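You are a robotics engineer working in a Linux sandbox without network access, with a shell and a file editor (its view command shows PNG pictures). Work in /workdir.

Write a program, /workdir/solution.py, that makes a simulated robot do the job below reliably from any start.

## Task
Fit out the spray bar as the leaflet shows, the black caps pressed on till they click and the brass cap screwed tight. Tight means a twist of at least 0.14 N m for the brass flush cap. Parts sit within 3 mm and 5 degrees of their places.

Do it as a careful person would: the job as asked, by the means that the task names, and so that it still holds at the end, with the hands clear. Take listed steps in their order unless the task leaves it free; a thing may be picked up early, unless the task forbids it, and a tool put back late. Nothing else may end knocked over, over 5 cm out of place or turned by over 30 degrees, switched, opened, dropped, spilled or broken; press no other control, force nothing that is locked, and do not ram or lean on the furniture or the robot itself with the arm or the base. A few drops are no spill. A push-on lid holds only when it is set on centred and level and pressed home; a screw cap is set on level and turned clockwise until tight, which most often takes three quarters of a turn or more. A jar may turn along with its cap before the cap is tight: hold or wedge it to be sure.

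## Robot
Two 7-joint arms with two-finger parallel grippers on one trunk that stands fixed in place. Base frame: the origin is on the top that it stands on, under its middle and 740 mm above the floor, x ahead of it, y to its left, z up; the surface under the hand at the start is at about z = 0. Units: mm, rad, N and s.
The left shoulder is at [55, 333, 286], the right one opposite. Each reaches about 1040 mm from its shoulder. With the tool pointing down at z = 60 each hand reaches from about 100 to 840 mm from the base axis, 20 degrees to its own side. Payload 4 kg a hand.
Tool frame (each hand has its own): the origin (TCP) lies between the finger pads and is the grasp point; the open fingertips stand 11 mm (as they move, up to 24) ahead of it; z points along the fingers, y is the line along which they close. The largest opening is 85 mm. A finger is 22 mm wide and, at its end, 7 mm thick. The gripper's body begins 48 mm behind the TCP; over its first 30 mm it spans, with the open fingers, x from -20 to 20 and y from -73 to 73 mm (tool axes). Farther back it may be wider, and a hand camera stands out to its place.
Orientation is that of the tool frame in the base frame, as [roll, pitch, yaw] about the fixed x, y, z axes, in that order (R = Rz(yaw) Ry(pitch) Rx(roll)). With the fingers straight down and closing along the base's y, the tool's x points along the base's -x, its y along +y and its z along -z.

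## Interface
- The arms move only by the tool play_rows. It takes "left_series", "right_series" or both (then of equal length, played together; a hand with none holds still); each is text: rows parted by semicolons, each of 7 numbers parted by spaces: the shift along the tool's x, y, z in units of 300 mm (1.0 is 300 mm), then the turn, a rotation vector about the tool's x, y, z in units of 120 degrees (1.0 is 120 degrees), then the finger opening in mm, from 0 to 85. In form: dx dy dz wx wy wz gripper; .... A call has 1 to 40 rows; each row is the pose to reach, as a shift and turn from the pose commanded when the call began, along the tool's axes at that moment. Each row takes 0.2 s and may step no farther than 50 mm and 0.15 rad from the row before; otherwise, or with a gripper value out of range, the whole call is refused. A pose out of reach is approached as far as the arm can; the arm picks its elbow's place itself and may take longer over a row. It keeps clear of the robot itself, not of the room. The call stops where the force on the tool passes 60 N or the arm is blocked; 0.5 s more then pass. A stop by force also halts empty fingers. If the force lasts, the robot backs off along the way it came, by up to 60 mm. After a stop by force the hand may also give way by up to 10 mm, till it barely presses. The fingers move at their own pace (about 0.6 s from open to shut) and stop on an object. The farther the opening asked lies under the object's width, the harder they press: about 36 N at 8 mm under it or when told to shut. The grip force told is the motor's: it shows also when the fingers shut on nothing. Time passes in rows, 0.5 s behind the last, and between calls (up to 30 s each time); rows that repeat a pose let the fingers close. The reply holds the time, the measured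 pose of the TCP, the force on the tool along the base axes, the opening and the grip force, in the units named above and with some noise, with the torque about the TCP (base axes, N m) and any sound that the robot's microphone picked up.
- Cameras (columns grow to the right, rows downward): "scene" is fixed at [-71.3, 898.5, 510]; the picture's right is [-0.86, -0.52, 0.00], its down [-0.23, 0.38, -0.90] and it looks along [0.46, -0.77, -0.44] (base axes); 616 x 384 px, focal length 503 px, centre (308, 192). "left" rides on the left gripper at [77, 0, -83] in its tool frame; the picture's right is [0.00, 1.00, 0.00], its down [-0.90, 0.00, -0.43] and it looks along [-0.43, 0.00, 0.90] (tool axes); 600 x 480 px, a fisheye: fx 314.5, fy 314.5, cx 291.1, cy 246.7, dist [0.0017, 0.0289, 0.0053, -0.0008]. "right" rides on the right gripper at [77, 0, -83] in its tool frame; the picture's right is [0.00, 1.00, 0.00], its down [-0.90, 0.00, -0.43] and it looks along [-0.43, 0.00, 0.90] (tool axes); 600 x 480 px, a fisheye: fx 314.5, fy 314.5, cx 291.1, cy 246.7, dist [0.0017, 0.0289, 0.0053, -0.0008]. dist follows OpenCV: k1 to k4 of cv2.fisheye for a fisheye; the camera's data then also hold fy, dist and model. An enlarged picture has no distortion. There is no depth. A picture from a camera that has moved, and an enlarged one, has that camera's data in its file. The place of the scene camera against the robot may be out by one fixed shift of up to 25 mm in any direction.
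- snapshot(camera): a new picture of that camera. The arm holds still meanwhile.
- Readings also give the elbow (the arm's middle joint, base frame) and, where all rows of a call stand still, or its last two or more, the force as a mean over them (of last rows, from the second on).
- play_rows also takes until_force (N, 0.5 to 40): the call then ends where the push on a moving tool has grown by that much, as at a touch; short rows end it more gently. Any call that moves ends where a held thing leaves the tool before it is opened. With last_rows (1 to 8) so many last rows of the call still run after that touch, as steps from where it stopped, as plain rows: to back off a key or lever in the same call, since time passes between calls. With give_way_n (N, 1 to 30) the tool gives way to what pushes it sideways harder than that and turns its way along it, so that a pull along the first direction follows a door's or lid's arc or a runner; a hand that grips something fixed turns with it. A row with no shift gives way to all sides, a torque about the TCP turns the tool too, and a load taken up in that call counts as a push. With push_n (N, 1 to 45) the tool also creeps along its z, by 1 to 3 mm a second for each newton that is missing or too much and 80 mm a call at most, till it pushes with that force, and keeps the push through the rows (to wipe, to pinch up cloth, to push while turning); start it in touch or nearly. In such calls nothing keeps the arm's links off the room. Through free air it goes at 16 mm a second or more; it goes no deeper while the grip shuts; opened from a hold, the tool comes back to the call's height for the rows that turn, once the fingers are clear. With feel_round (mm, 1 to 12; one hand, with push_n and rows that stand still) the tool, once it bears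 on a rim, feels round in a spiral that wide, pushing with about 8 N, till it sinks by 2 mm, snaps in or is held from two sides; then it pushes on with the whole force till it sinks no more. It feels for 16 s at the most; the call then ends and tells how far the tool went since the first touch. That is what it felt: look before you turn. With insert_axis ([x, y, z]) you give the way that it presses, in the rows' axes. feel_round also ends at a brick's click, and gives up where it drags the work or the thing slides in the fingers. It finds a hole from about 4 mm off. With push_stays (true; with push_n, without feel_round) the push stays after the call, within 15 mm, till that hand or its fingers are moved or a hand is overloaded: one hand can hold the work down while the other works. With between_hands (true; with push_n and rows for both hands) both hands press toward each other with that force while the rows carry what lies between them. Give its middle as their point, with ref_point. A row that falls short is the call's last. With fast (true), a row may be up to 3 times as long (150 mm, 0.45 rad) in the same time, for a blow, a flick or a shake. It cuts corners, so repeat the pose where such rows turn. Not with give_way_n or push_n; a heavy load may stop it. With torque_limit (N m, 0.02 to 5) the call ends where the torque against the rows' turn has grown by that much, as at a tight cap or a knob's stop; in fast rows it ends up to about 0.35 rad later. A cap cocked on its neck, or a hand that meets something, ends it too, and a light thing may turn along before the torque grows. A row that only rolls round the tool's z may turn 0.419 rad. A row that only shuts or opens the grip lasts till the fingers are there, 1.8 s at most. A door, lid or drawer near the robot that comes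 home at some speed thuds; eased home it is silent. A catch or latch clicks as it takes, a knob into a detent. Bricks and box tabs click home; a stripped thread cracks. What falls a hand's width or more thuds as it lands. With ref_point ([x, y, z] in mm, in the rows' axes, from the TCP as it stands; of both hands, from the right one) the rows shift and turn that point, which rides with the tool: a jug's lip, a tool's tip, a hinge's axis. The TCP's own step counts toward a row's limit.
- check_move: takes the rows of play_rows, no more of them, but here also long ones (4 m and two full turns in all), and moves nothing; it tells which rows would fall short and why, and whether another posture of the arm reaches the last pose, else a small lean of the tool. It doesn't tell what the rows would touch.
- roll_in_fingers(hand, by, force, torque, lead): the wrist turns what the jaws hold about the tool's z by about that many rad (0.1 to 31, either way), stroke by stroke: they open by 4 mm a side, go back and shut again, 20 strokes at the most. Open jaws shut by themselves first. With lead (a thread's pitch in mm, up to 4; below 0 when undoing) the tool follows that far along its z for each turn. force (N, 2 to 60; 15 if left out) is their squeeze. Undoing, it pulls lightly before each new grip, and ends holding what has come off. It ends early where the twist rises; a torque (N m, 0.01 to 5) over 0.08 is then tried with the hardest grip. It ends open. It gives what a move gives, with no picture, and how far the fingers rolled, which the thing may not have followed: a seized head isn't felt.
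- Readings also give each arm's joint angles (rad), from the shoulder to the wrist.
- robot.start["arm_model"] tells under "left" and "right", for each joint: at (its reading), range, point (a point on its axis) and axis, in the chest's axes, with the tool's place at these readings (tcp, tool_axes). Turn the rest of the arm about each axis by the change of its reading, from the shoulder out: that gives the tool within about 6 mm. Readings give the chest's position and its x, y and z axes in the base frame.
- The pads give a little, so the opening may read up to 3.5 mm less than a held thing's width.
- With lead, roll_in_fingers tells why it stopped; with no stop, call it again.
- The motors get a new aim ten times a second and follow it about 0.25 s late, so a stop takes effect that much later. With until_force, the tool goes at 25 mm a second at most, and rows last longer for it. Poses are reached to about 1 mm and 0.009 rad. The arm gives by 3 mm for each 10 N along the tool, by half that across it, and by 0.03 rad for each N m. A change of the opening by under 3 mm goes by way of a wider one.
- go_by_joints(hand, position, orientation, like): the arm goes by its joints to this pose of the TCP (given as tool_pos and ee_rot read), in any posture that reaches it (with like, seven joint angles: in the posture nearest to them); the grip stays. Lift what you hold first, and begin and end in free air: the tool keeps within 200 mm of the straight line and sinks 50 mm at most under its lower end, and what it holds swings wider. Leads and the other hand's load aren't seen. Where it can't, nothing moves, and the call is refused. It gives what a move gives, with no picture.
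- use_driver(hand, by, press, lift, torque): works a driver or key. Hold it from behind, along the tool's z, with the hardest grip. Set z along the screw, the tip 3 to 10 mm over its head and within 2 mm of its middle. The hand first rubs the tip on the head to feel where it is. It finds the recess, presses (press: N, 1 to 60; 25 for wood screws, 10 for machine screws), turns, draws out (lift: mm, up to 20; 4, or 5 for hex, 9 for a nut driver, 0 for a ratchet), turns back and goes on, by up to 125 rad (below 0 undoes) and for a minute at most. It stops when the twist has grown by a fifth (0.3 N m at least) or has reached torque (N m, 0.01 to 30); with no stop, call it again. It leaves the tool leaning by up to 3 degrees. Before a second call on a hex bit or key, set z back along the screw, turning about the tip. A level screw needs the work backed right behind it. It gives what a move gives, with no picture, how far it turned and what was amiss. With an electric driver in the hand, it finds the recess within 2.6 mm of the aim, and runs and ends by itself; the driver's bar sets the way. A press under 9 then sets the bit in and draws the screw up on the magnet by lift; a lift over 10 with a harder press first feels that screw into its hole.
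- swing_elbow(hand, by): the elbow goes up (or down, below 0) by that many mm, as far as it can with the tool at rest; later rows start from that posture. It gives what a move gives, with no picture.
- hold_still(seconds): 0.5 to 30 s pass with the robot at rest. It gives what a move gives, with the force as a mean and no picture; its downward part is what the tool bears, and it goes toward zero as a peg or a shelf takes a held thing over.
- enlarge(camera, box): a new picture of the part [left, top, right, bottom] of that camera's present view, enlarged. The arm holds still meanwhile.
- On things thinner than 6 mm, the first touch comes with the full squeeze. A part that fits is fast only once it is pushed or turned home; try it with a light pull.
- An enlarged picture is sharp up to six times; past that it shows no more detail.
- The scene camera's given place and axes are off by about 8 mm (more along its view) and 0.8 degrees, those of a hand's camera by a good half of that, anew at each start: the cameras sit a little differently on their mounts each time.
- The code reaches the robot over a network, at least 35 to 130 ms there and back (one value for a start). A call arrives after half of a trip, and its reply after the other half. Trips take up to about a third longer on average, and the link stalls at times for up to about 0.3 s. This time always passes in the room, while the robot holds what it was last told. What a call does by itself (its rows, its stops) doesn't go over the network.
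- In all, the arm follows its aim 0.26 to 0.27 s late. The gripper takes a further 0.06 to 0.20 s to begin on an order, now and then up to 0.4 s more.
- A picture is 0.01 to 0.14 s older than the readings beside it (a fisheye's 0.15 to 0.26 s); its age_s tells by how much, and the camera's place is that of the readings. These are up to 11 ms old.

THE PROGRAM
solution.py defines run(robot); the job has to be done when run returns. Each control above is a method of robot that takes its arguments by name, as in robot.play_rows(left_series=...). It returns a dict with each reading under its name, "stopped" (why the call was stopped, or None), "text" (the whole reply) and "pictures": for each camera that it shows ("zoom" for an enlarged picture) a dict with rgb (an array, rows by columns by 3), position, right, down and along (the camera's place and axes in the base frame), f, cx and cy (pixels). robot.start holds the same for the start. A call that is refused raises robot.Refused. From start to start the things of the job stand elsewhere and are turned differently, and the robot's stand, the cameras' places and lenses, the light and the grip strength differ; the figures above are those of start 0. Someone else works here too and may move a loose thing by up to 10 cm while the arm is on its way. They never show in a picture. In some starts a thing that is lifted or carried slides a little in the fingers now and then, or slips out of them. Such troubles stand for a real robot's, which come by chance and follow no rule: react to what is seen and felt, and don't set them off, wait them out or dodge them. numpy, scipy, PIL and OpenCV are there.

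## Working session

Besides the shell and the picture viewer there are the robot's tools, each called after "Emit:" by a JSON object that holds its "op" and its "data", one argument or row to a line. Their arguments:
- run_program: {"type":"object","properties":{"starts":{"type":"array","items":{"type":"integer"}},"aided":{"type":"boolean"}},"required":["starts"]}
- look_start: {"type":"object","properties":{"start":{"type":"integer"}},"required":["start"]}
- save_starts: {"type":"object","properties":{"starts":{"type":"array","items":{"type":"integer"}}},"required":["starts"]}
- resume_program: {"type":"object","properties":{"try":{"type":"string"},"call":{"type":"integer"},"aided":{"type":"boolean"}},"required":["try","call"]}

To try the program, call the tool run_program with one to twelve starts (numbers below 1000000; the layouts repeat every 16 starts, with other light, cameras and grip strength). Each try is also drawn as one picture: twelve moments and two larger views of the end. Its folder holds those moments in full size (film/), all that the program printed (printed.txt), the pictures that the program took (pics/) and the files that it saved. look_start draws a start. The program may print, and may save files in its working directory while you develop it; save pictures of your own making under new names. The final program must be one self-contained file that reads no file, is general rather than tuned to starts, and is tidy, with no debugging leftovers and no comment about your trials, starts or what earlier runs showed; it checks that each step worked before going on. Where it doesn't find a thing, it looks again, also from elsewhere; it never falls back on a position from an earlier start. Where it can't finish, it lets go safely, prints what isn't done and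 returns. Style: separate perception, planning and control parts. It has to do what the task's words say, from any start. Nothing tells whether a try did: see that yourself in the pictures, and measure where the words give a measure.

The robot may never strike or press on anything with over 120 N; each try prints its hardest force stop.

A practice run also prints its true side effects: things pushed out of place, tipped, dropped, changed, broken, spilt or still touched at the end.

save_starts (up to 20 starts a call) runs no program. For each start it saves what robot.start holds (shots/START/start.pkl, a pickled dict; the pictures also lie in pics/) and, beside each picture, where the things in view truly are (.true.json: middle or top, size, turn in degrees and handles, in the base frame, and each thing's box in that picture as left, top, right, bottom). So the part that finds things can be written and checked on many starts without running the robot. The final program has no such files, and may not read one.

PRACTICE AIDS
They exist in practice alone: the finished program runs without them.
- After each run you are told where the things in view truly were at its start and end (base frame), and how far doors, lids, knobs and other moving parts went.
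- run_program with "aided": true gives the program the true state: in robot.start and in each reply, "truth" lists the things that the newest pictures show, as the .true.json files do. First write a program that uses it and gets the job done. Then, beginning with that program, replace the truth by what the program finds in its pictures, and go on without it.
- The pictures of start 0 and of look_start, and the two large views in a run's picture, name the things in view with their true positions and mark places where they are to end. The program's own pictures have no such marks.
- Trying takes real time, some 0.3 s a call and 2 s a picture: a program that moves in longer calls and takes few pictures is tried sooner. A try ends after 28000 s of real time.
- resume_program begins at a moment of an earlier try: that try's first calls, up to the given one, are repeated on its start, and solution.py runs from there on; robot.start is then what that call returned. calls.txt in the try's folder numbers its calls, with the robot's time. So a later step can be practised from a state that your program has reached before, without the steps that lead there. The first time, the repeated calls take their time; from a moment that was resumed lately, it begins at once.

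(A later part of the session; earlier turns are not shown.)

```bash
cd /workdir; sed -n 1,430p src/2_perception.py
```

```text
# ======================================================================================
# Perception: cameras, colours, the bar, the things around it and the parts
# ======================================================================================

def ramp(values, zero, one):
    return np.clip((values - zero) / (one - zero), 0, 1).astype(np.float32)


# How much a pixel looks like a thing, from log red/green (a), log green/blue (b) and log
# brightness (l), each taken against the table's.
LOOKS = {
    "strainer": lambda a, b, l: ramp(a, -0.2, -0.5) * ramp(b, -0.3, -0.1),
    "red tip": lambda a, b, l: ramp(a, 0.25, 0.7),
    "blue tip": lambda a, b, l: ramp(0.55 * a + 0.84 * b, -0.45, -0.75),
    "yellow tip": lambda a, b, l: ramp(b, 0.25, 0.7) * ramp(a, -0.3, -0.1),
    "brass cap": lambda a, b, l: ramp(b, 0.15, 0.45) * ramp(a, -0.3, -0.1),
    "black cap": lambda a, b, l: ramp(np.hypot(a, b), 0.75, 0.55)
    * np.maximum(ramp(l, -0.15, -0.45) * ramp(b, -0.04, -0.16), 0.5 * ramp(l, -0.55, -0.95)),
    "white": lambda a, b, l: ramp(b, -0.08, -0.18) * ramp(l, -0.6, -0.3) * ramp(a, -0.4, -0.25),
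    "table": lambda a, b, l: ramp(np.hypot(a, b), 0.2, 0.1) * ramp(l, -1.0, -0.7),
}
YELLOW_BEYOND_BRASS = 0.83


def log_colours(rgb):
    r, g, b = cv2.split(np.log(cv2.GaussianBlur(rgb.astype(np.float32), (0, 0), 0.8) + 4))
    return np.dstack([r - g, g - b, g])


def sample(image, pixels, outside=0.0):
    """The image's values at pixels of shape (..., 2)."""
    flat = np.asarray(pixels, np.float32).reshape(-1, 2)
    grid = np.vstack([flat, np.zeros((-len(flat) % 512 or 512, 2), np.float32)]).reshape(-1, 512, 2)
    values = cv2.remap(image, grid, None, cv2.INTER_LINEAR, borderValue=(outside,) * 4)
    return values.reshape(-1, *image.shape[2:])[:len(flat)].reshape(*np.shape(pixels)[:-1], *image.shape[2:])


class Camera:
    """What is learnt about a hand camera: how it sits on its mount and how it sees the table."""

    def __init__(self, picture):
        self.lens = {key: picture[key] for key in ("f", "fy", "cx", "cy", "dist", "model") if key in picture}
        self.size = np.array(picture["rgb"].shape[1::-1])
        self.mount = np.zeros(6)
        self.table_tints = []

    def learn_table(self, rgb):
        """Takes the commonest colour of a wide picture from above for the table's."""
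        colours = log_colours(rgb)[:len(rgb) // 2:3, ::3].reshape(-1, 3)
        colours = colours[colours[:, 2] > np.percentile(colours[:, 2], 30)]
        tint = np.array([np.median(colours[:, 0]), np.percentile(colours[:, 1], 70)])
        for _ in range(4):
            tint = np.median(colours[np.linalg.norm(colours[:, :2] - tint, axis=1) < 0.1, :2], axis=0)
        self.table_tints.append(tint)

    def sight(self, position, rotation):
        """The geometry of the wide picture that it would take from this pose of the tool."""
        right, down, along = (rotation @ CAMERA_AXES).T
        return Sight(dict(self.lens, position=position + rotation @ CAMERA_PLACE,
                          right=right, down=down, along=along), self.mount)


class Sight:
    """The geometry of one picture, corrected for how the camera sits on its mount."""

    def __init__(self, picture, mount):
        u, _, vt = np.linalg.svd(np.column_stack([picture[k] for k in ("right", "down", "along")]))
        self.given_axes, self.given_place = u @ vt, np.array(picture["position"], float)
        self.focal = np.array([picture["f"], picture.get("fy", picture["f"])])
        self.centre = np.array([picture["cx"], picture["cy"]]) - 0.5
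        self.dist = np.array(picture["dist"]) if picture.get("model") == "fisheye" else None
        self.tool_rotation = self.given_axes @ CAMERA_AXES.T
        self.tool_position = self.given_place - self.tool_rotation @ CAMERA_PLACE
        self.remount(mount)

    def remount(self, mount):
        self.place = self.given_place + self.given_axes @ mount[:3]
        self.axes = self.given_axes @ turn(mount[3:])

    def _bend(self, angle):
        return 1 + sum(k * angle ** (2 * i + 2) for i, k in enumerate(self.dist))

    def project(self, points):
        q = (points - self.place) @ self.axes
        if self.dist is None:
            return self.centre + self.focal * q[..., :2] / np.maximum(q[..., 2:], 1.0)
        r = np.linalg.norm(q[..., :2], axis=-1, keepdims=True) + 1e-9
        angle = np.minimum(np.arctan2(r, q[..., 2:]), 1.6)
        return self.centre + self.focal * q[..., :2] * angle * self._bend(angle) / r

    def rays(self, pixels):
        q = (pixels - self.centre) / self.focal
        if self.dist is None:
            return unit(np.concatenate([q, np.ones_like(q[..., :1])], -1)) @ self.axes.T
        angle = bent = np.linalg.norm(q, axis=-1, keepdims=True) + 1e-12
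        for _ in range(10):
            angle = bent / self._bend(angle)
        return np.concatenate([q * np.sin(angle) / bent, np.cos(angle)], -1) @ self.axes.T

    def on_plane(self, pixels, z):
        rays = self.rays(pixels)
        return self.place + rays * (z - self.place[2]) / np.minimum(rays[..., 2:], -1e-3)

    def scale(self, point):
        """Pixels per mm at the point."""
        return self.focal[0] / np.linalg.norm(point - self.place)

    def in_tool(self, points):
        return (points - self.tool_position) @ self.tool_rotation


class View(Sight):
    """A picture from a hand camera, with its hand's opening and the other hand's blocks."""

    def __init__(self, picture, camera, opening, other_hand=()):
        super().__init__(picture, camera.mount)
        self.rgb, self.camera, self.opening, self.other_hand = picture["rgb"], camera, opening, list(other_hand)
        self.size = np.array(self.rgb.shape[1::-1])
        self.tone = np.log(cv2.GaussianBlur(self.rgb.astype(np.float32), (0, 0), 0.7) + 14)
        colours = log_colours(self.rgb)
        tint = np.median(camera.table_tints, axis=0)
        on_table = np.linalg.norm(colours[..., :2] - tint, axis=2) < 0.1
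        brightness = np.percentile(colours[on_table, 2] if on_table.mean() > 0.1 else colours[..., 2], 70)
        self.colours = colours - np.r_[tint, brightness].astype(np.float32)
        self._looks = {}

    @cached_property
    def fingers(self):
        return self.hand_cover().astype(np.float32)

    def looks(self, kind):
        if kind not in self._looks:
            self._looks[kind] = LOOKS[kind](*cv2.split(self.colours))
        return self._looks[kind]

    def within(self, pixels, margin=0):
        return np.all((pixels >= margin) & (pixels <= self.size - 1 - margin), axis=-1)

    def cover(self, bodies, grow=0):
        """The pixels that convex bodies, given by their corners, take up."""
        mask = np.zeros(self.rgb.shape[:2], np.uint8)
        for body in bodies:
            if self.dist is None:
                parts = [body]
            else:
                # Straight edges bend in a fisheye, so the body is drawn as many small cells.
                parts = [body] if np.ptp(body, axis=0).max() < 70 else split_body(body)
            for points in parts:
                if ((points - self.place) @ self.axes[:, 2]).max() > 0:
                    pixels = np.clip(self.project(points), -3000, 3000)
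                    cv2.fillConvexPoly(mask, cv2.convexHull(pixels.round().astype(np.int32)), 1)
        return cv2.dilate(mask, disc(grow)) > 0

    def hand_cover(self, grow=0):
        blocks = finger_blocks(self.opening) + [PALM]
        return self.cover([b @ self.tool_rotation.T + self.tool_position for b in blocks], grow)

    def open_pixels(self, bodies=(), grow=3):
        """The pixels that show neither the hands, nor the lens's dark corners, nor these bodies."""
        rows, columns = np.indices(self.rgb.shape[:2])
        lit = np.hypot(columns - self.centre[0], rows - self.centre[1]) < 1.1 * self.focal[0]
        return lit & ~self.hand_cover(12) & ~self.cover(self.other_hand + list(bodies), grow)


def disc(radius):
    size = 2 * int(round(radius)) + 1
    return cv2.getStructuringElement(cv2.MORPH_ELLIPSE, (size, size))


def split_body(vertices, pieces=6):
    """Small triangles that make up the surface of a convex body."""
    steps = [(i, j) for i in range(pieces) for j in range(pieces - i)]
    cells = np.array([[(i, j), (i + 1, j), (i, j + 1)] for i, j in steps]
                     + [[(i + 1, j + 1), (i + 1, j), (i, j + 1)] for i, j in steps if i + j < pieces - 1]) / pieces
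    return [a + cell @ [b - a, c - a] for a, b, c in vertices[ConvexHull(vertices).simplices] for cell in cells]


# ---- The bar, the racks and the leaflet, found in plan views ----

class Plan:
    """A grid over the table on to which pictures are laid."""

    CELL = 4.0
    XS, YS = np.arange(-160, 900, CELL), np.arange(-800, 800, CELL)

    @classmethod
    def lay(cls, view, image, z):
        x, y = np.meshgrid(cls.XS, cls.YS, indexing="ij")
        return sample(image.astype(np.float32), view.project(np.dstack([x, y, np.full(x.shape, z)])))

    @classmethod
    def standing_out(cls, views, z, look=None):
        """-1 where any view shows the table in a cell; else up to +1 where one shows the look, or anything."""
        thing, table = 0, 0
        for view in views:
            seen = view.open_pixels()
            thing = np.maximum(thing, cls.lay(view, seen * (view.looks(look) if look else 1), z))
            table = np.maximum(table, cls.lay(view, seen * view.looks("table"), z))
        return thing * (1 - table) - table

    @classmethod
    def read(cls, plan, points):
        return sample(plan, (points[..., 1::-1] - [cls.YS[0], cls.XS[0]]) / cls.CELL)

    @classmethod
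    def best_match(cls, plan, patches, bearings):
        """The pose (x, y, bearing) at which a pattern fits the plan best, and its score up to 1.

        The pattern is made of rectangles (x0, x1, y0, y1, weight) in the thing's own axes.
        """
        points, weights = [], []
        for x0, x1, y0, y1, weight in patches:
            grid = corners(*(np.linspace(a, b, int(abs(b - a) / 3) + 2) for a, b in ((x0, x1), (y0, y1))), (0,))
            points.append(grid)
            weights.append(np.full(len(grid), weight / len(grid)))
        points, weights = np.vstack(points), np.concatenate(weights)
        weights /= np.abs(weights).sum()
        half = int(np.linalg.norm(points, axis=1).max() / cls.CELL) + 1
        best, start = -np.inf, None
        for bearing in bearings:
            kernel = np.zeros((2 * half + 1, 2 * half + 1), np.float32)
            cells = np.round(points @ about_z(bearing).T / cls.CELL).astype(int) + half
            np.add.at(kernel, (cells[:, 0], cells[:, 1]), weights)
            _, score, _, (j, i) = cv2.minMaxLoc(cv2.filter2D(plan, -1, kernel, borderType=cv2.BORDER_CONSTANT))
            if score > best:
                best, start = score, np.array([cls.XS[i], cls.YS[j], bearing])

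        def score_at(pose):
            return cls.read(plan, points @ about_z(pose[2]).T + pose * [1, 1, 0]) @ weights

        for step in (2.0, 1.0, 1.0, 0.5):
            start = max((start + d * step * [1, 1, 0.008] for d in corners(*[(-1, 0, 1)] * 3)), key=score_at)
        return start, score_at(start)


HALF_TURN = np.radians(np.arange(0, 180, 3))


def find_bar(views):
    """The bar from its row of six brass ports, or None. Its two ends are not told apart yet."""
    patches = []
    for x in (np.arange(6) - 2.5) * Bar.PITCH:
        patches += [(x - 9, x + 9, -9, 9, 1.0), (x - 9, x + 9, 22, 26, -0.25), (x - 9, x + 9, -26, -22, -0.25)]
    patches += [(x - 4, x + 4, -9, 9, -0.5) for x in (np.arange(5) - 2) * Bar.PITCH]
    found = []
    for view in views:
        brass = cv2.morphologyEx(view.looks("brass cap"), cv2.MORPH_CLOSE, disc(5))
        plan = Plan.lay(view, (2 * brass - 1) * view.open_pixels(), 56)
        found.append(Plan.best_match(plan, patches, HALF_TURN))
    pose, score = max(found, key=lambda f: f[1])
    return Bar(*pose) if score > 0.6 else None


def find_leaflet(views):
    """The pose of the leaflet's front edge, or None."""
    half = LEAFLET_WIDTH / 2
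    patches = [(-half + 2, half - 2, 2, 14, 1.5), (-half + 20, half - 20, 14, 110, 1.0), (-half, half, -14, -2, -1.5)]
    for side in (-1, 1):
        patches += [(side * (half + x0), side * (half + x1), y0, y1, weight) for x0, x1, y0, y1, weight in
                    ((-14, -2, 2, 20, 0.6), (2, 14, 0, 20, -0.6), (40, 80, 5, 40, -0.4))]
    pose, score = Plan.best_match(Plan.standing_out(views, 2), patches, np.radians(np.arange(-180, 1, 2)))
    return pose if score > 0.58 else None


def find_far_edge(views, leaflet):
    """The pose of the table's edge behind the leaflet; that of the leaflet's back if it is not seen."""
    plan = Plan.standing_out(views, 0)
    strip = corners(np.r_[-900:-220:6, 226:901:6], (3, 7, 12), (0,))

    def contrast(pose):
        beyond, before = (Plan.read(plan, strip * [1, side, 0] @ about_z(pose[2]).T + pose * [1, 1, 0]) for side in (1, -1))
        return np.mean(np.clip(beyond, 0, 1) * np.clip(-before, 0, 1) - np.clip(-beyond, 0, 1))

    def behind(depth, skew):
        return leaflet + depth * level(leaflet[2] + np.pi / 2) + [0, 0, skew]

    best = max((behind(depth, skew) for depth in range(180, 330, 3) for skew in np.arange(-0.2, 0.2, 0.008)), key=contrast)
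    return best if contrast(best) > 0.04 else behind(LEAFLET_DEPTH, 0)


def find_table(views, far_edge):
    """The table top as a solid: the rectangle of its colour that lies before the far edge."""
    plan = Plan.standing_out(views, 0)
    along, depth = np.arange(-1400, 1401, Plan.CELL), np.arange(0, -1000, -Plan.CELL)
    place = lambda points: points @ about_z(far_edge[2]).T + far_edge * [1, 1, 0]
    cells = Plan.read(plan, place(corners(along, depth, (0,)))).reshape(len(along), len(depth))

    def first_gap(lines):
        """How many of the lines pass before one that shows hardly any table."""
        table, other = (lines < -0.5).sum(1), (lines > 0.5).sum(1)
        return np.argmax(np.r_[(other > 15) & (table < 0.1 * other), True][30:]) + 29

    middle = len(along) // 2
    ends = along[middle - first_gap(cells[middle::-1, :150])], along[middle + first_gap(cells[middle:, :150])]
    near = depth[first_gap(cells[(along > ends[0]) & (along < ends[1])].T)]
    return Solid(place(corners(ends, (near, 0), (-100, 200))))


def find_racks(views, others):
    """The poses of the white racks, apart from the other solids."""
    x, y, height = RACK_LENGTH / 2, RACK_WIDTH / 2, np.mean(RACK_HEIGHTS)
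    patches = [(-x + 2, x - 2, -y + 2, y - 2, 2.0), (-x, x, y + 2, y + 10, -1.0), (-x, x, -y - 10, -y - 2, -1.0),
               (x + 2, x + 10, -y, y, -0.3), (-x - 10, -x - 2, -y, y, -0.3)]
    plan = Plan.standing_out(views, height, "white")
    cells = corners(Plan.XS, Plan.YS, (height - 1,))
    racks, taken = [], list(others)
    for _ in range(3):
        for solid in taken:
            plan[solid.distance(cells).reshape(plan.shape) < 3] = 0
        pose, score = Plan.best_match(plan, patches, HALF_TURN)
        if score < 0.55:
            break
        racks.append(pose)
        taken = [rack_solid(*pose)]
    return racks


def has_moved(view, surface, hidden_by):
    """Whether the table shows at points that lay on a white thing."""
    pixels = view.project(surface)
    seen = sample(view.open_pixels(hidden_by).astype(np.float32), pixels) > 0.99
    seen &= unit(surface - view.place)[:, 2] < -0.55
    return seen.sum() >= 8 and sample(view.looks("table"), pixels[seen]).mean() > 0.3


# ---- Calibrating a hand camera on the bar's ports ----

def port_scores(view, centre, shifts):
    """How well the rims of a port at the centre, shifted in the picture, lie on edges."""
    grey = view.tone[..., :2].mean(2)
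    slope = np.dstack([cv2.Sobel(grey, -1, 1, 0), cv2.Sobel(grey, -1, 0, 1)])
    total = 0
    for rim in Bar.PORT_RIMS:
        pixels = view.project(lathe([rim], 48) + centre)
        across = unit((np.roll(pixels, 1, 0) - np.roll(pixels, -1, 0))[:, ::-1] * [1, -1])
        total = total + np.sqrt(np.abs((sample(slope, pixels + shifts[:, None]) * across).sum(2))).mean(1)
    return total


def shift_grid(reach, step):
    steps = np.arange(-reach, reach + 1e-6, step)
    return corners(steps, steps, (0,))[:, :2]


def ports_in_view(view, bar, ports):
    outlines = {k: view.project(lathe([(11, 0)], 12) + bar.port(k)) for k in ports}
    return [k for k, pixels in outlines.items()
            if view.within(pixels, 4).all() and sample(view.fingers, pixels).max() == 0]


def measure_ports(view, bar, ports, reach):
    """{port: (pixel of its middle, strength of its rims)} for the ports in view."""
    ports = ports_in_view(view, bar, ports)
    if not ports:
        return {}
    scale = view.scale(bar.port(ports[len(ports) // 2]))
    shifts = shift_grid(reach * scale, 0.4 * scale)
    scores = {k: port_scores(view, bar.port(k), shifts) for k in ports}
    side = int(round(np.sqrt(len(shifts))))
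    together = sum(cv2.dilate(s.reshape(side, side), disc(reach)).ravel() for s in scores.values())
    near = np.linalg.norm(shifts - shifts[together.argmax()], axis=1) < max(0.7 * reach, 2.5) * scale
    found = {}
    for k in ports:
        fine = shifts[near][scores[k][near].argmax()] + shift_grid(0.4 * scale, 0.05 * scale)
        strengths = port_scores(view, bar.port(k), fine)
        found[k] = (view.project(bar.port(k)) + fine[strengths.argmax()], strengths.max())
    return found


def bore_depth(view, bar, port):
    """How much darker a port's middle is than its top ring; the flush port has no bore."""
    middle = sample(view.tone[..., 1], view.project(lathe([(1, -3), (3, -3)], 12) + bar.port(port)))
    ring = sample(view.tone[..., 1], view.project(lathe([(8.7, 0)], 24) + bar.port(port)))
    return np.median(ring) - np.median(middle)


def orient_bar(view, bar):
    """The bar with its inlet and its flush port told apart, from a view of all of it."""
    found = measure_ports(view, bar, range(1, 5), 14)
    if found:
        shift = np.mean([view.on_plane(pixel, Bar.PORT_TOP) - bar.port(k) for k, (pixel, _) in found.items()], axis=0)
        bar = Bar(*(bar.origin + shift)[:2], bar.bearing)
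    if bore_depth(view, bar, 5) > bore_depth(view, bar, 0):
        bar = Bar(*bar.origin[:2], bar.bearing + np.pi)
    return bar


def calibrate(views, bar, ports):
    """The camera's mount, the bar as this arm finds it, and the usual misfit in mm."""
    spread = np.array([4, 4, 10, 0.01, 0.01, 0.01])
    guess = np.r_[np.zeros(6), bar.origin[:2], bar.bearing]

    def misfits(x, marks):
        for view in views:
            view.remount(x[:6])
        centres = [Bar(*x[6:]).port(k) for k in range(6)]
        errors = [(v.project(centres[k]) - pixel) / v.scale(centres[k]) for v, k, pixel in marks]
        return np.r_[np.ravel(errors), 0.2 * x[:6] / spread]

    misfit = np.inf
    for reach, tolerance in ((16, 1.5), (8, 0.8), (4, 0.4), (1.6, 0.25)):
        misfits(guess, [])
        marks = [(view, k, pixel) for view in views
                 for k, (pixel, _) in measure_ports(view, Bar(*guess[6:]), ports, reach).items()]
        if len({id(mark[0]) for mark in marks}) < 3:
            return np.zeros(6), bar, np.inf
        fit = least_squares(misfits, guess, args=(marks,), loss="soft_l1", f_scale=tolerance, x_scale="jac")
        guess, misfit = fit.x, np.percentile(np.abs(fit.fun[:-6]), 80)
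    return guess[:6], Bar(*guess[6:]), misfit


# ---- Spotting parts in wide pictures ----

def blobs(mask):
    count, labels, stats, centres = cv2.connectedComponentsWithStats(mask.astype(np.uint8))
    return [(labels == i, centres[i], stats[i, cv2.CC_STAT_AREA]) for i in range(1, count)
            if stats[i, cv2.CC_STAT_AREA] >= 12]


def spot_parts(view, usable):
    """Parts among the pixels usable for their kind, each taken to stand upright on the table."""
    found = []

    def note(kind, pixel, height):
        spot = view.on_plane(pixel, height)
        if unit(spot - view.place)[2] < -0.45:
            found.append(Part(kind, spot * [1, 1, 0]))
```

```bash
cd /workdir; sed -n 430,850p src/2_perception.py
```

```text
    for kind in ("strainer", "red tip", "blue tip", "brass cap"):
        whole = cv2.morphologyEx(view.looks(kind), cv2.MORPH_CLOSE, disc(1)) > 0.5
        for blob, pixel, area in blobs(whole & usable[kind]):
            area = area / view.scale(view.on_plane(pixel, 15)) ** 2
            if not 90 < area < 1400:
                continue
            if kind == "brass cap" and np.percentile(view.colours[blob, 1], 75) > YELLOW_BEYOND_BRASS:
                note("yellow tip", pixel, 12)
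            else:
                note(kind, pixel, 23 if kind == "strainer" else 12)

    # A black cap is the core of a dark patch that, with its hole filled, is as thick as a cap and no larger.
    dark = (view.looks("black cap") > 0.6) & usable["black cap"]
    dark = binary_fill_holes(cv2.morphologyEx(dark.astype(np.uint8), cv2.MORPH_CLOSE, disc(2)))
    dark &= ~((view.looks("blue tip") > 0.9) & (view.colours[..., 2] > -1.6))
    depth = cv2.distanceTransform(dark.astype(np.uint8), cv2.DIST_L2, 5)
    rows, columns = np.nonzero(depth > 2)
    reach = np.linalg.norm(view.on_plane(np.c_[columns, rows].astype(float), 13) - view.place, axis=1)
    thickness = np.zeros(depth.shape, np.float32)
    thickness[rows, columns] = depth[rows, columns] * reach / view.focal[0]
    for blob, _, area in blobs(cv2.dilate((thickness > 8.5).astype(np.uint8), disc(2))):
        core = np.argwhere(blob & (thickness > 0.85 * thickness[blob].max()))[:, ::-1].mean(0)
        if thickness[blob].max() < 23 and area / view.scale(view.on_plane(core, 13)) ** 2 < 1500:
            note("black cap", core, 13)
    return found


# ---- Fitting a part's shape to close pictures ----

Fit = namedtuple("Fit", "part quality")
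Edges = namedtuple("Edges", "local pixels across on_outline")
PLAIN_FIT = 0.5


def part_edges(view, part, count):
    """Points on a part's outline and rims that the view can see, with their normals."""
    shape = part.shape
    hulls = []
    for piece in shape.pieces:
        pixels = view.project(part.place(piece))
        order = cv2.convexHull(pixels.astype(np.float32), returnPoints=False)[:, 0]
        sides = np.roll(pixels[order], -1, 0) - pixels[order]
        hulls.append((piece[order], pixels[order], np.linalg.norm(sides, axis=1), unit(sides[:, ::-1] * [1, -1])))
    spacing = max(hull[2].sum() for hull in hulls) / count
    local, across, on_outline = [], [], []
    for index, (points, _, lengths, normals) in enumerate(hulls):
        ends = np.r_[0, np.cumsum(lengths)]
        along = np.arange(spacing / 2, ends[-1], spacing)
        k = np.searchsorted(ends, along) - 1
        share = ((along - ends[k]) / lengths[k])[:, None]
        marks = points[k] * (1 - share) + np.roll(points, -1, 0)[k] * share
        pixels = view.project(part.place(marks))
        free = np.ones(len(marks), bool)
        for _, vertices, _, outward in hulls[:index] + hulls[index + 1:]:
            free &= (pixels @ outward.T - (vertices * outward).sum(1)).max(1) > 0
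        local.append(marks[free])
        across.append(normals[k][free])
        on_outline.append(np.full(free.sum(), index >= len(hulls) - len(shape.coloured)))

    eye = (view.place - part.foot) @ frame_along(part.axis)
    for radius, height in shape.rims:
        marks = lathe([(radius, height)], max(12, int(0.6 * count * radius / shape.radius)))
        pixels = view.project(part.place(marks))
        path = marks[:, None] + unit(eye - marks)[:, None] * np.arange(0.8, 36, 0.8)[:, None]
        inner = np.min([(pixels @ outward.T - (vertices * outward).sum(1)).max(1)
                        for _, vertices, _, outward in hulls], axis=0) < -0.7 * view.scale(part.middle)
        free = inner & ~shape.contains(path).any(1)
        local.append(marks[free])
        across.append(unit((np.roll(pixels, 1, 0) - np.roll(pixels, -1, 0))[:, ::-1] * [1, -1])[free])
        on_outline.append(np.zeros(free.sum(), bool))

    local, across, on_outline = np.vstack(local), np.vstack(across), np.concatenate(on_outline)
    points = part.place(local)
    pixels = view.project(points)
    between_pads = np.abs(view.in_tool(points)[:, 1]) < view.opening / 2 - 1
    near_tool = np.linalg.norm(view.in_tool(part.middle)[:2]) < 40 and view.in_tool(part.middle)[2] < 45
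    seen = view.within(pixels, 4) & ((sample(view.fingers, pixels) == 0) | (between_pads & near_tool))
    return Edges(local[seen], pixels[seen], across[seen], on_outline[seen])


def seek_edges(view, kind, edges, reach):
    """For each edge point, how many pixels out along its normal the picture's edge lies, and its strength."""
    pad = 4
    steps = np.arange(-np.ceil(2 * reach) - pad, np.ceil(2 * reach) + pad + 1) / 2
    line = edges.pixels[:, None] + steps[:, None] * edges.across[:, None]
    line = np.clip(line, 0, view.size - 1)
    tone, looks = sample(view.tone, line), sample(view.looks(kind), line)
    contrast = np.linalg.norm(tone[:, pad + 2:-pad + 2] - tone[:, pad - 2:-pad - 2], axis=2)
    fading = np.clip(looks[:, :-2 * pad] - looks[:, 2 * pad:], 0, 1) * edges.on_outline[:, None]
    steps = steps[pad:-pad]
    score = np.sqrt(contrast) * (0.4 + fading) * (1 - 0.25 * (steps / steps[-1]) ** 2)
    row, best = np.arange(len(score)), score[:, 1:-1].argmax(1) + 1
    before, peak, after = (score[row, best + i] for i in (-1, 0, 1))
    fraction = np.clip(0.5 * (before - after) / np.minimum(before - 2 * peak + after, -1e-6), -1, 1)
    strength = ramp(contrast[row, best], 0.03, 0.15) * (peak >= np.maximum(before, after))
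    return steps[best] + fraction / 2, strength


def nudged(part, change):
    """The part shifted by change[:3] and tilted about its middle by change[3:]."""
    axis = unit(frame_along(part.axis) @ np.r_[change[3:], 1])
    return Part(part.kind, part.middle + change[:3] - axis * part.shape.length / 2, axis)


def refine(views, part, prior, reaches=(2.5, 1.6, 1.0, 0.7, 0.6)):
    """Draws a part's edges on to those of the pictures. prior(part) gives what is known
    beforehand, as deviations in units of their spread."""
    for reach in reaches:
        marks = []
        for view in views:
            edges, scale = part_edges(view, part, 70), view.scale(part.middle)
            if len(edges.local):
                offsets, strength = seek_edges(view, part.kind, edges, max(reach * scale, 1.5))
                noise = np.hypot(0.5, 2.0 / scale) * max(1, reach)
                marks.append((view, edges, edges.pixels + offsets[:, None] * edges.across, strength, scale, noise))
        if not marks:
            return part
        start, basis = part, frame_along(part.axis)

        def misfits(change):
            moved = nudged(start, change)
            spin = np.cross(start.axis, moved.axis)
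            axes = turn(spin) @ basis
            return [((v.project(e.local @ axes.T + moved.foot) - target) * e.across).sum(1) / scale
                    for v, e, target, _, scale, _ in marks], prior(moved)

        change = np.zeros(5)
        flat = lambda pair: np.concatenate(pair[0] + [pair[1]])
        base = misfits(change)
        slopes = np.column_stack([(flat(misfits(d)) - flat(base)) / d.sum() for d in np.diag([0.1] * 3 + [0.005] * 2)])
        noise = np.concatenate([np.full(len(m[3]), m[5]) for m in marks])
        strength = np.concatenate([m[3] for m in marks])
        for _ in range(4):
            errors = (flat(base) + slopes @ change)[:len(noise)]
            weights = np.r_[np.sqrt(strength / (1 + (errors / (0.4 * noise)) ** 2)) / noise, np.ones(len(base[1]))]
            change = -np.linalg.lstsq(slopes * weights[:, None], flat(base) * weights, rcond=None)[0]
        part = nudged(start, change)
    return part


def fit_quality(view, part):
    """From 0 to 1: how well the part's edges and its colour agree with the picture."""
    edges, scale = part_edges(view, part, 70), view.scale(part.middle)
    if len(edges.local) < 20:
        return 0.0
    offsets, strength = seek_edges(view, part.kind, edges, max(1.0 * scale, 2.5))
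    on_edge = np.mean(strength * ramp(np.abs(offsets), max(0.7 * scale, 1.6), max(0.3 * scale, 0.8)))
    body = view.cover([part.place(piece) for piece in part.shape.coloured]) & (view.fingers == 0)
    coloured = view.looks(part.kind)[body].mean() if body.any() else 0.0
    return float(on_edge * ramp(coloured, 0.15, 0.6))


def slide_on_to_colour(view, part, reach):
    """The pixel shift that lays the part best on its colour, and how well it lies there."""
    scale = view.scale(part.middle)
    half = 2 * int(part.shape.length + reach)
    grid = np.dstack(np.meshgrid(*[np.arange(-half, half + 1)] * 2))
    centre = view.project(part.middle)
    picture = sample((view.looks(part.kind) - 0.5) * (view.fingers == 0), centre + grid * scale / 2)
    size = 4 * int(part.shape.length) + 1
    body = np.zeros((size, size), np.uint8)
    for piece in part.shape.coloured:
        pixels = (view.project(part.place(piece)) - centre) * 2 / scale + size // 2
        cv2.fillConvexPoly(body, cv2.convexHull(pixels.round().astype(np.int32)), 1)
    pattern = (1.6 * body - 0.6 * cv2.dilate(body, disc(5))).astype(np.float32)
    scores = cv2.matchTemplate(picture.astype(np.float32), pattern, cv2.TM_CCORR)
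    _, best, _, at = cv2.minMaxLoc(scores)
    return (np.array(at) - (len(scores) - 1) / 2) * scale / 2, 2 * best / np.abs(pattern).sum()


def resting_prior(start, height_spread, tilt_spread):
    """A part keeps the height and the slope of the resting pose that it started from."""
    def prior(part):
        if abs(start.axis[2]) > 0.9:
            tilt = (part.axis - start.axis)[:2]
        else:
            tilt = (part.axis - start.axis)[2:] / 3
        return np.r_[(part.middle - start.middle) / [30, 30, height_spread], tilt / tilt_spread]
    return prior


def fit_resting_part(view, kind, spot, floor=0.0, reach=14):
    """The best fits, best first, of a part that rests near the spot at about the floor's height."""
    starts = []
    for part in resting_poses(kind, spot, np.arange(16) * np.pi / 8):
        part = part.moved(np.eye(3), UP * floor)
        shift, score = slide_on_to_colour(view, part, reach)
        moved = view.on_plane(view.project(part.middle) + shift, part.middle[2]) - part.middle
        starts.append((score, part.moved(np.eye(3), moved)))
    best = max(score for score, _ in starts)
    chosen = starts[:2] + sorted(starts[2:], key=lambda s: -s[0])[:6]
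    fits = []
    for score, start in chosen:
        if score > best - 0.25:
            part = refine([view], start, resting_prior(start, 3.0, 0.01))
            fits.append(Fit(part, fit_quality(view, part)))
    return sorted(fits, key=lambda fit: -fit.quality)


def fit_held_part(view, expected):
    """The fit of a part between the pads, which may have slid or swung from where it is expected."""
    tool = view.tool_rotation

    def prior(part):
        shift, tilt = (part.middle - expected.middle) @ tool, (part.axis - expected.axis) @ tool
        return np.r_[shift[[0, 2]] / 2.5, view.in_tool(part.middle)[1] / 0.5, tilt[1] / 0.01, tilt[[0, 2]] / 0.1]

    starts = []
    for swing in np.radians([0, -8, 8, -17, 17, -28, 28, -40, 40]):
        axis = turn(tool[:, 1] * swing) @ expected.axis
        part = Part(expected.kind, expected.middle - axis * expected.shape.length / 2, axis)
        shift, score = slide_on_to_colour(view, part, 10)
        ray = view.rays(view.project(part.middle) + shift)
        across = ray * ((part.middle - view.place) @ ray) + view.place - part.middle
        starts.append((score, part.moved(np.eye(3), tool[:, [0, 2]] @ (across @ tool)[[0, 2]])))
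    fits = []
    for start in [expected] + [part for _, part in sorted(starts, key=lambda s: -s[0])[:3]]:
        part = refine([view], start, prior, (1.5, 1.2, 1.0, 0.7, 0.6, 0.5))
        fits.append(Fit(part, fit_quality(view, part)))
    best = max(fits, key=lambda fit: fit.quality)
    return fits[0] if fits[0].quality > best.quality - 0.03 else best


def two_view_fit(views, part, floors):
    """The part as all the views place it; it is set on a floor if it plainly rests there."""
    def loose(other):
        return np.r_[(other.middle - part.middle) / 10, (other.axis - part.axis) / 0.15]

    free = refine(views, part, loose) if len(views) > 1 else part
    if min(fit_quality(view, free) for view in views) < PLAIN_FIT - 0.15:
        free = part
    rests = [rest.moved(np.eye(3), UP * floor) for floor in floors
             for rest in resting_poses(part.kind, free.middle, [np.arctan2(free.axis[1], free.axis[0])])
             if rest.axis @ free.axis > np.cos(0.12)]
    rest = min(rests, key=lambda rest: abs(rest.middle[2] - free.middle[2]), default=None)
    if rest is None or abs(free.middle[2] - rest.middle[2]) > (3.5 if len(views) > 1 else 7):
        return free
    on_ray = views[-1].on_plane(views[-1].project(free.middle), rest.middle[2])
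    rest = rest.moved(np.eye(3), on_ray - rest.middle)
    return refine(views[-1:], rest, resting_prior(rest, 0.03, 0.001), (2.0, 1.0, 0.6))


def locate(views, kinds, spot, floors):
    """The fit of the part near the spot: found in the last view, made exact with all of them."""
    fits = [fit for kind in kinds for floor in floors for fit in fit_resting_part(views[-1], kind, spot, floor)]
    best = max(fits, key=lambda fit: fit.quality)
    return Fit(two_view_fit(views, best.part, floors), best.quality)


def sight_held_part(view, expected):
    """The part between the pads as it appears, and the ray to it; None if it can't be made out."""
    fit = fit_held_part(view, expected)
    if fit.quality < PLAIN_FIT - 0.1:
        return None, None
    axis = expected.axis if fit.part.axis @ expected.axis > np.cos(0.06) else fit.part.axis
    return Part(expected.kind, fit.part.middle - axis * expected.shape.length / 2, axis), unit(fit.part.middle - view.place)


def gauge_held_part(view, expected):
    """A part that has been gripped but not lifted, so that its height is known, and by how much
    the picture overstates its distance."""
    part, ray = sight_held_part(view, expected)
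    if part is None:
        return expected, 0.0
    excess = float(np.clip((part.middle - expected.middle)[2] / ray[2], -3.5, 3.5))
    return part.moved(np.eye(3), -excess * ray), excess


def follow_held_part(view, expected, excess):
    """Where the part between the pads now is, or None if it can't be made out.

    The picture tells its distance poorly, so that is kept unless the part has plainly slid.
    """
    part, ray = sight_held_part(view, expected)
    if part is None:
        return None
    shift = part.middle - expected.middle
    along = shift @ ray
    has_slid = np.linalg.norm(shift - along * ray) > 0.7 or abs(along - excess) > 2.5
    return part.moved(np.eye(3), -(excess if has_slid else along) * ray)


def fit_on_port(view, expected):
    """The fit of a part that should stand on a port: its place is known better than its height."""
    def prior(part):
        return np.r_[(part.foot - expected.foot) / [0.15, 0.15, 4.0], part.axis[:2] / 0.02]

    parts = [refine([view], expected.moved(np.eye(3), UP * lift), prior) for lift in (0, 4, 9)]
    return max((Fit(part, fit_quality(view, part)) for part in parts), key=lambda fit: fit.quality)


def is_seated(fit, highest):
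    return fit.quality > PLAIN_FIT - 0.1 and fit.part.foot[2] < highest + 2.2 and fit.part.axis[2] > np.cos(0.08)


# ---- What is known about the table ----

def lookalikes(kind):
    """The kinds that a wide picture may mistake for each other."""
    golden = ("yellow tip", "brass cap")
    return golden if kind in golden else (kind,)


def apart(a, b):
    return np.linalg.norm((a.middle - b.middle)[:2])


class Scene:
    """The bar, the things around it, the loose parts and the parts that have been fitted.

    `bars` holds the bar as each hand finds it; the two differ a little.
    """

    def __init__(self):
        self.bar, self.leaflet, self.table = None, None, None
        self.bars = {}
        self.wall, self.racks = [], []
        self.loose = {}
        self.false_alarms = []
        self.fitted = [[] for _ in range(6)]

    def furniture(self):
        solids = [rack_solid(*pose) for pose in self.racks] + ROBOT_SOLIDS
        if self.leaflet is not None:
            solids.append(leaflet_solid(*self.leaflet))
        return solids

    def solids(self, but_part=None, but_port=None):
        solids = self.furniture() + self.wall + [part.solid for part in self.loose if part is not but_part]
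        if self.bar is not None:
            solids += [self.bar.body, self.bar.inlet] + self.bar.feet
            for k in range(6):
                if k != but_port:
                    solids += [self.bar.ports[k]] + [part.solid for part in self.fitted[k]]
        return solids

    def floors(self, part):
        """The heights of the surfaces on which a part that was seen about there may rest."""
        tops = [(rack_solid(*pose), z) for pose in self.racks for z in RACK_HEIGHTS]
        tops += [(solid, solid.high[2]) for solid in [self.bar.body] + self.bar.feet]
        tops += [(solid, z) for solid in self.bar.ports for z in (SEATS[part.shape].rest, SEATS[part.shape].entry)]
        return [0.0] + [z for solid, z in tops if solid.distance(np.array([[*part.middle[:2], solid.low[2] + 3]]))[0] < 3]

    def find_tall_things(self, views):
        leaflet = find_leaflet(views)
        if leaflet is not None:
            far_edge = find_far_edge(views, leaflet)
            self.leaflet, self.wall, self.table = leaflet, [wall_solid(*far_edge)], find_table(views, far_edge)

    def survey(self, views):
        """Finds the leaflet, the wall, the racks and the parts anew."""
        for view in views:
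            view.remount(view.camera.mount)
        self.find_tall_things(views)
        self.racks = []
        self.racks = find_racks(views, self.furniture() + [self.bar.body])
        self.false_alarms = []
        for view in views:
            self.update_parts(view)

    def furniture_has_moved(self, view):
        hidden_by = [solid.vertices for solid in ROBOT_SOLIDS]
        spine = corners(np.linspace(-108, 108, 12), (-4, 4), (min(RACK_HEIGHTS),))
        surfaces = [spine @ about_z(a).T + [x, y, 0] for x, y, a in self.racks]
        if self.leaflet is not None:
            x, y, a = self.leaflet
            surfaces.append(corners(np.linspace(-195, 195, 14), (12,), (20,)) @ about_z(a).T + [x, y, 0])
        return any(has_moved(view, surface, hidden_by) for surface in surfaces)

    def usable_pixels(self, view):
        """For each kind, the pixels in which nothing known could be mistaken for it."""
        hiding = ROBOT_SOLIDS + [part.solid for stack in self.fitted for part in stack]
        if self.leaflet is not None:
            hiding = hiding + [leaflet_solid(*self.leaflet)]
        usable = dict.fromkeys(SHAPES, view.open_pixels([solid.vertices for solid in hiding], 4))
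        brass = view.cover([solid.vertices for solid in self.bar.ports + [self.bar.inlet]], 3)
        dark = view.cover([solid.vertices for solid in self.bar.feet + [self.bar.tube]], 1)
        for kind, mask in (("brass cap", brass), ("yellow tip", brass), ("black cap", dark)):
            usable[kind] = usable[kind] & ~mask
        return usable

    def is_plausible(self, part):
        on_table = self.table is None or self.table.distance(part.middle[None])[0] < -18
        return on_table and not any(apart(part, alarm) < 15 and alarm.kind == part.kind for alarm in self.false_alarms)

    def update_parts(self, view):
        """Merges what a wide picture shows into the loose parts, each kept with its likely error."""
        def error(part):
            ray = part.middle - view.place
            return 0.01 * np.linalg.norm(ray) / unit(ray)[2] ** 2

        usable = self.usable_pixels(view)
        blocked = view.cover([self.bar.body.vertices] + [rack_solid(*pose).vertices for pose in self.racks])
        spotted = [part for part in spot_parts(view, usable) if self.is_plausible(part)]
        for known, known_error in list(self.loose.items()):
            twins = [part for part in spotted if part.kind in lookalikes(known.kind)
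                     and apart(part, known) < 14 + error(known) + known_error]
            if twins:
                twin = min(twins, key=lambda part: apart(part, known))
                spotted.remove(twin)
                if error(twin) < 1.2 * known_error or apart(twin, known) > 4 + 2 * error(twin):
                    self.replace(known, twin, error(twin))
            elif error(known) < 8:
                pixels = view.project(known.solid.vertices)
                if sample((usable[known.kind] & ~blocked).astype(np.float32), pixels).min() > 0.99:
                    del self.loose[known]
        self.loose.update({part: error(part) for part in spotted})

    def replace(self, old, new, error):
        self.loose.pop(old, None)
        self.loose[new] = error

    def dismiss(self, part):
        self.loose.pop(part, None)
        self.false_alarms.append(part)
```

```bash
cd /workdir; cat dev/trace.py dev/build.sh dev/short.sh dev/sub.py; ls dev runs
```

```text
# ---- dev trace ----
import pickle, time, traceback
np.set_printoptions(precision=2, suppress=True, linewidth=200)
REC, LOG = [], []
def say(*a): LOG.append(' '.join(str(x) for x in a))
_print = print
def print(*a):
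    say('!!', *a); _print(*a)
class Recorder:
    def __init__(s, robot):
        s.robot, s.start, s.Refused, s.n, s.t, s.pics = robot, robot.start, robot.Refused, 0, 0, 0
    def __getattr__(s, name):
        def call(**kw):
            s.n += 1
            try: r = getattr(s.robot, name)(**kw)
            except s.Refused as e:
                REC.append((name, kw, str(e))); say(s.n, name, 'REFUSED', e); raise
            q = dict(r)
            if r.get('pictures'):
                q['pictures'] = {k: dict(v, rgb=cv2.imencode('.png', v['rgb'])[1]) for k, v in r['pictures'].items()}
            REC.append((name, kw, q)); s.t = r.get('t', s.t)
            h = 'left' if 'left_series' in kw or kw.get('hand') == 'left' else 'right'
            if name == 'check_move':
                if 'fall short' in r['text']: say(s.n, '    check', r['text'][:200])
            elif name in ('snapshot', 'enlarge'): say(s.n, '   ', name, kw)
            else:
                rows = kw.get(h+'_series', '').split(';')
                p = Pose.of(r[h+'_tool_pos'], Rotation.from_euler('xyz', r[h+'_ee_rot']).as_matrix())
                extra = {k: v for k, v in r.items() if not k.startswith(('left_', 'right_', 'chest', 'text', 'truth', 'pictures')) and 'allow a turn' not in k and not k.startswith('stopped in') and v is not None and k != 't'}
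                say(s.n, '  t=%.1f' % s.t, name[:4], h[0], len(rows), {k: v for k, v in kw.items() if not k.endswith('series') and k not in ('like','orientation','position','hand')} or '', p.position.round(1), np.degrees(p.angles).round(1),
                    'F', r[h+'_force'], 'T', r[h+'_wrist_torque'], 'w', r[h+'_grip_width'], r[h+'_grip_force'], 'q', np.round(r[h+'_joint angles'], 1), {k: (v[11:17]+v[v.find('):')+1:][:26] if k=='stopped' else v) for k, v in extra.items()} or '')
            return r
        return call
Part.__repr__ = lambda p: '%s%s%s' % (p.kind, p.foot.round(1), p.axis.round(2))
Pose.__repr__ = lambda p: '%s%s' % (p.position.round(1), np.degrees(p.angles).round(0))
Bar.__repr__ = lambda b: 'Bar%s %.4f' % (b.origin[:2].round(2), b.bearing)
def traced(name, show=lambda a, r: r):
    f = globals()[name]
    def g(*a, **k):
        t = time.process_time(); r = f(*a, **k); say('     ', name, show(a, r), '%.1fs' % (time.process_time()-t)); return r
    globals()[name] = g
for n in ('locate', 'fit_on_port', 'find_bar', 'find_leaflet', 'find_far_edge', 'find_racks', 'orient_bar'): traced(n)
traced('calibrate', lambda a, r: (r[0]*[1, 1, 1, 1e3, 1e3, 1e3], r[1], round(r[2], 2)))
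traced('fit_held_part', lambda a, r: 'q %.2f shift %s tilt %s' % (r.quality, (r.part.foot-a[1].foot) @ a[0].tool_rotation, (r.part.axis-a[1].axis) @ a[0].tool_rotation))
def traced_method(cls, name, before=None, after=None):
    f = getattr(cls, name)
    def g(self, *a, **k):
        if before: say('>', name, before(self, a))
        t = time.process_time(); r = f(self, *a, **k)
        if after: say('<', name, after(self, r), '%.1fs' % (time.process_time()-t))
        return r
    g.__name__ = name; setattr(cls, name, g)
traced_method(Scene, 'survey', None, lambda s, r: (s.table.vertices[::2, :2].round().tolist(), sorted((p.kind, *map(int, p.foot[:2].round())) for p in s.loose)))
traced_method(Job, 'examine', lambda s, a: (a[0], a[1].hand))
traced_method(Job, 'plan', None, lambda s, r: (r[0].arm.hand, r[0].grasp, r[0].placing))
traced_method(Job, 'seat', lambda s, a: (a[0].held, a[1], s.scene.bars[a[0].hand].port(a[1].port), a[0].offset))
traced_method(Job, 'tighten', lambda s, a: '')
traced_method(Job, 'put_down', lambda s, a: '')
BAR={}
_si=Scene.__init__
def _i(s): _si(s); s.bars=BAR
Scene.__init__=_i
traced('gauge_held_part', lambda a, r: 'excess %.1f' % r[1])
_run = run
def run(robot):
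    t = time.time(); rec = Recorder(robot)
    try: _run(rec)
    except Exception: print(traceback.format_exc())
    finally:
        _print('sim %.0f s, real %.0f s, cpu %.0f s, calls %d' % (rec.t, time.time()-t, time.process_time(), rec.n))
        open('log.txt', 'w').write('\n'.join(LOG)+'\n')
        pickle.dump((dict(robot.start), REC), open('rec.pkl', 'wb'))

_let_go = Arm.let_go
def let_go(self, opening):
    if self.held is not None:
        p = self.pose.to_room(self.held)
        k = min(range(6), key=lambda k: np.linalg.norm((BAR[self.hand].port(k)-p.foot)[:2]))
        say('  LETGO', self.hand, p.kind, k, 'foot-port', (p.foot-BAR[self.hand].port(k, 0)).round(1), 'F', self.read('force'), 'yaw', round(np.degrees(self.pose.yaw)), 'lean', round(np.degrees(self.pose.lean)))
    _let_go(self, opening)
Arm.let_go = let_go

def _save_state(job, name):
    sc = job.scene
    state = dict(n=job.robot.n, active=job.active.hand, bars={h: (*b.origin[:2], b.bearing) for h, b in sc.bars.items()},
                 mounts={h: a.camera.mount for h, a in job.arms.items()}, tints={h: a.camera.table_tints for h, a in job.arms.items()},
                 lens={h: (a.camera.lens, a.camera.size) for h, a in job.arms.items()}, grips={h: a.grip for h, a in job.arms.items()},
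                 offsets={h: a.offset for h, a in job.arms.items()}, readings={k: v for k, v in job.active.readings.items() if k.startswith(('left_', 'right_'))},
                 leaflet=sc.leaflet, table=sc.table.vertices if sc.table else None, wall=[w.vertices for w in sc.wall], racks=sc.racks,
                 loose=[(p.kind, p.foot, p.axis, e) for p, e in sc.loose.items()], fitted=[[p.kind for p in s] for s in sc.fitted])
    pickle.dump(state, open('state_%s.pkl' % name, 'wb')); say('STATE', name, 'after call', job.robot.n)
_do_step, _tighten = Job.do_step, Job.tighten
def do_step(self, step):
    _save_state(self, str(STEPS.index(step))); _do_step(self, step)
def tighten(self):
    _save_state(self, '4'); _tighten(self)
Job.do_step, Job.tighten = do_step, tighten
#!/bin/bash
# build.sh            -> clean solution.py
# build.sh dev [extra.py] -> with trace (and an extra patch file)
cd /workdir
cat src/*.py > solution.py
if [ "$1" = dev ]; then cat dev/trace.py >> solution.py; [ -n "$2" ] && cat "$2" >> solution.py; fi
python3 -c "import ast;ast.parse(open('/workdir/solution.py').read())"
#!/bin/bash
# compact view of a run's log
sed -E "s/ q \[[^]]*\]//; s/ T \[[^]]*\]//; s/np.float64//g; s/array//g" /workdir/runs/$1/log.txt | grep -v '   snapshot\|   enlarge'
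def sub(f,a,b,n=1):
    f='/workdir/src/'+{'g':'1_geometry','p':'2_perception','l':'3_planning','c':'4_control'}[f]+'.py'
    s=open(f).read(); assert s.count(a)>=1,(f,a); assert n==0 or s.count(a)==n,(f,a,s.count(a)); open(f,'w').write(s.replace(a,b))
def between(f,a,z,b):
    """replace from the start of a up to (not including) z"""
    f='/workdir/src/'+{'g':'1_geometry','p':'2_perception','l':'3_planning','c':'4_control'}[f]+'.py'
    s=open(f).read(); assert s.count(a)==1,(a,s.count(a)); i=s.index(a); j=s.index(z,i) if z else len(s); open(f,'w').write(s[:i]+b+s[j:])
dev:
base.py
build.sh
cal1.py
cal2.py
cal3.py
cal8.pkl
col.py
e1.py
e2.py
e3.py
e4.py
geo.py
lib.py
mont.py
short.sh
show.py
sub.py
t1.py
t10.py
t11.py
t2.py
t3.py
t4.py
t5.py
t6.py
t7.py
t8.py
t9.py
trace.py
txt.py
x_settle.py
x_survey.py

runs:
002_start8
003_start8
004_start7
005_start8
007_start12
007_start7
007_start8
008_start0
008_start12
008_start16
008_start7
009_start8
010_start8
011_start6
011_start8
```

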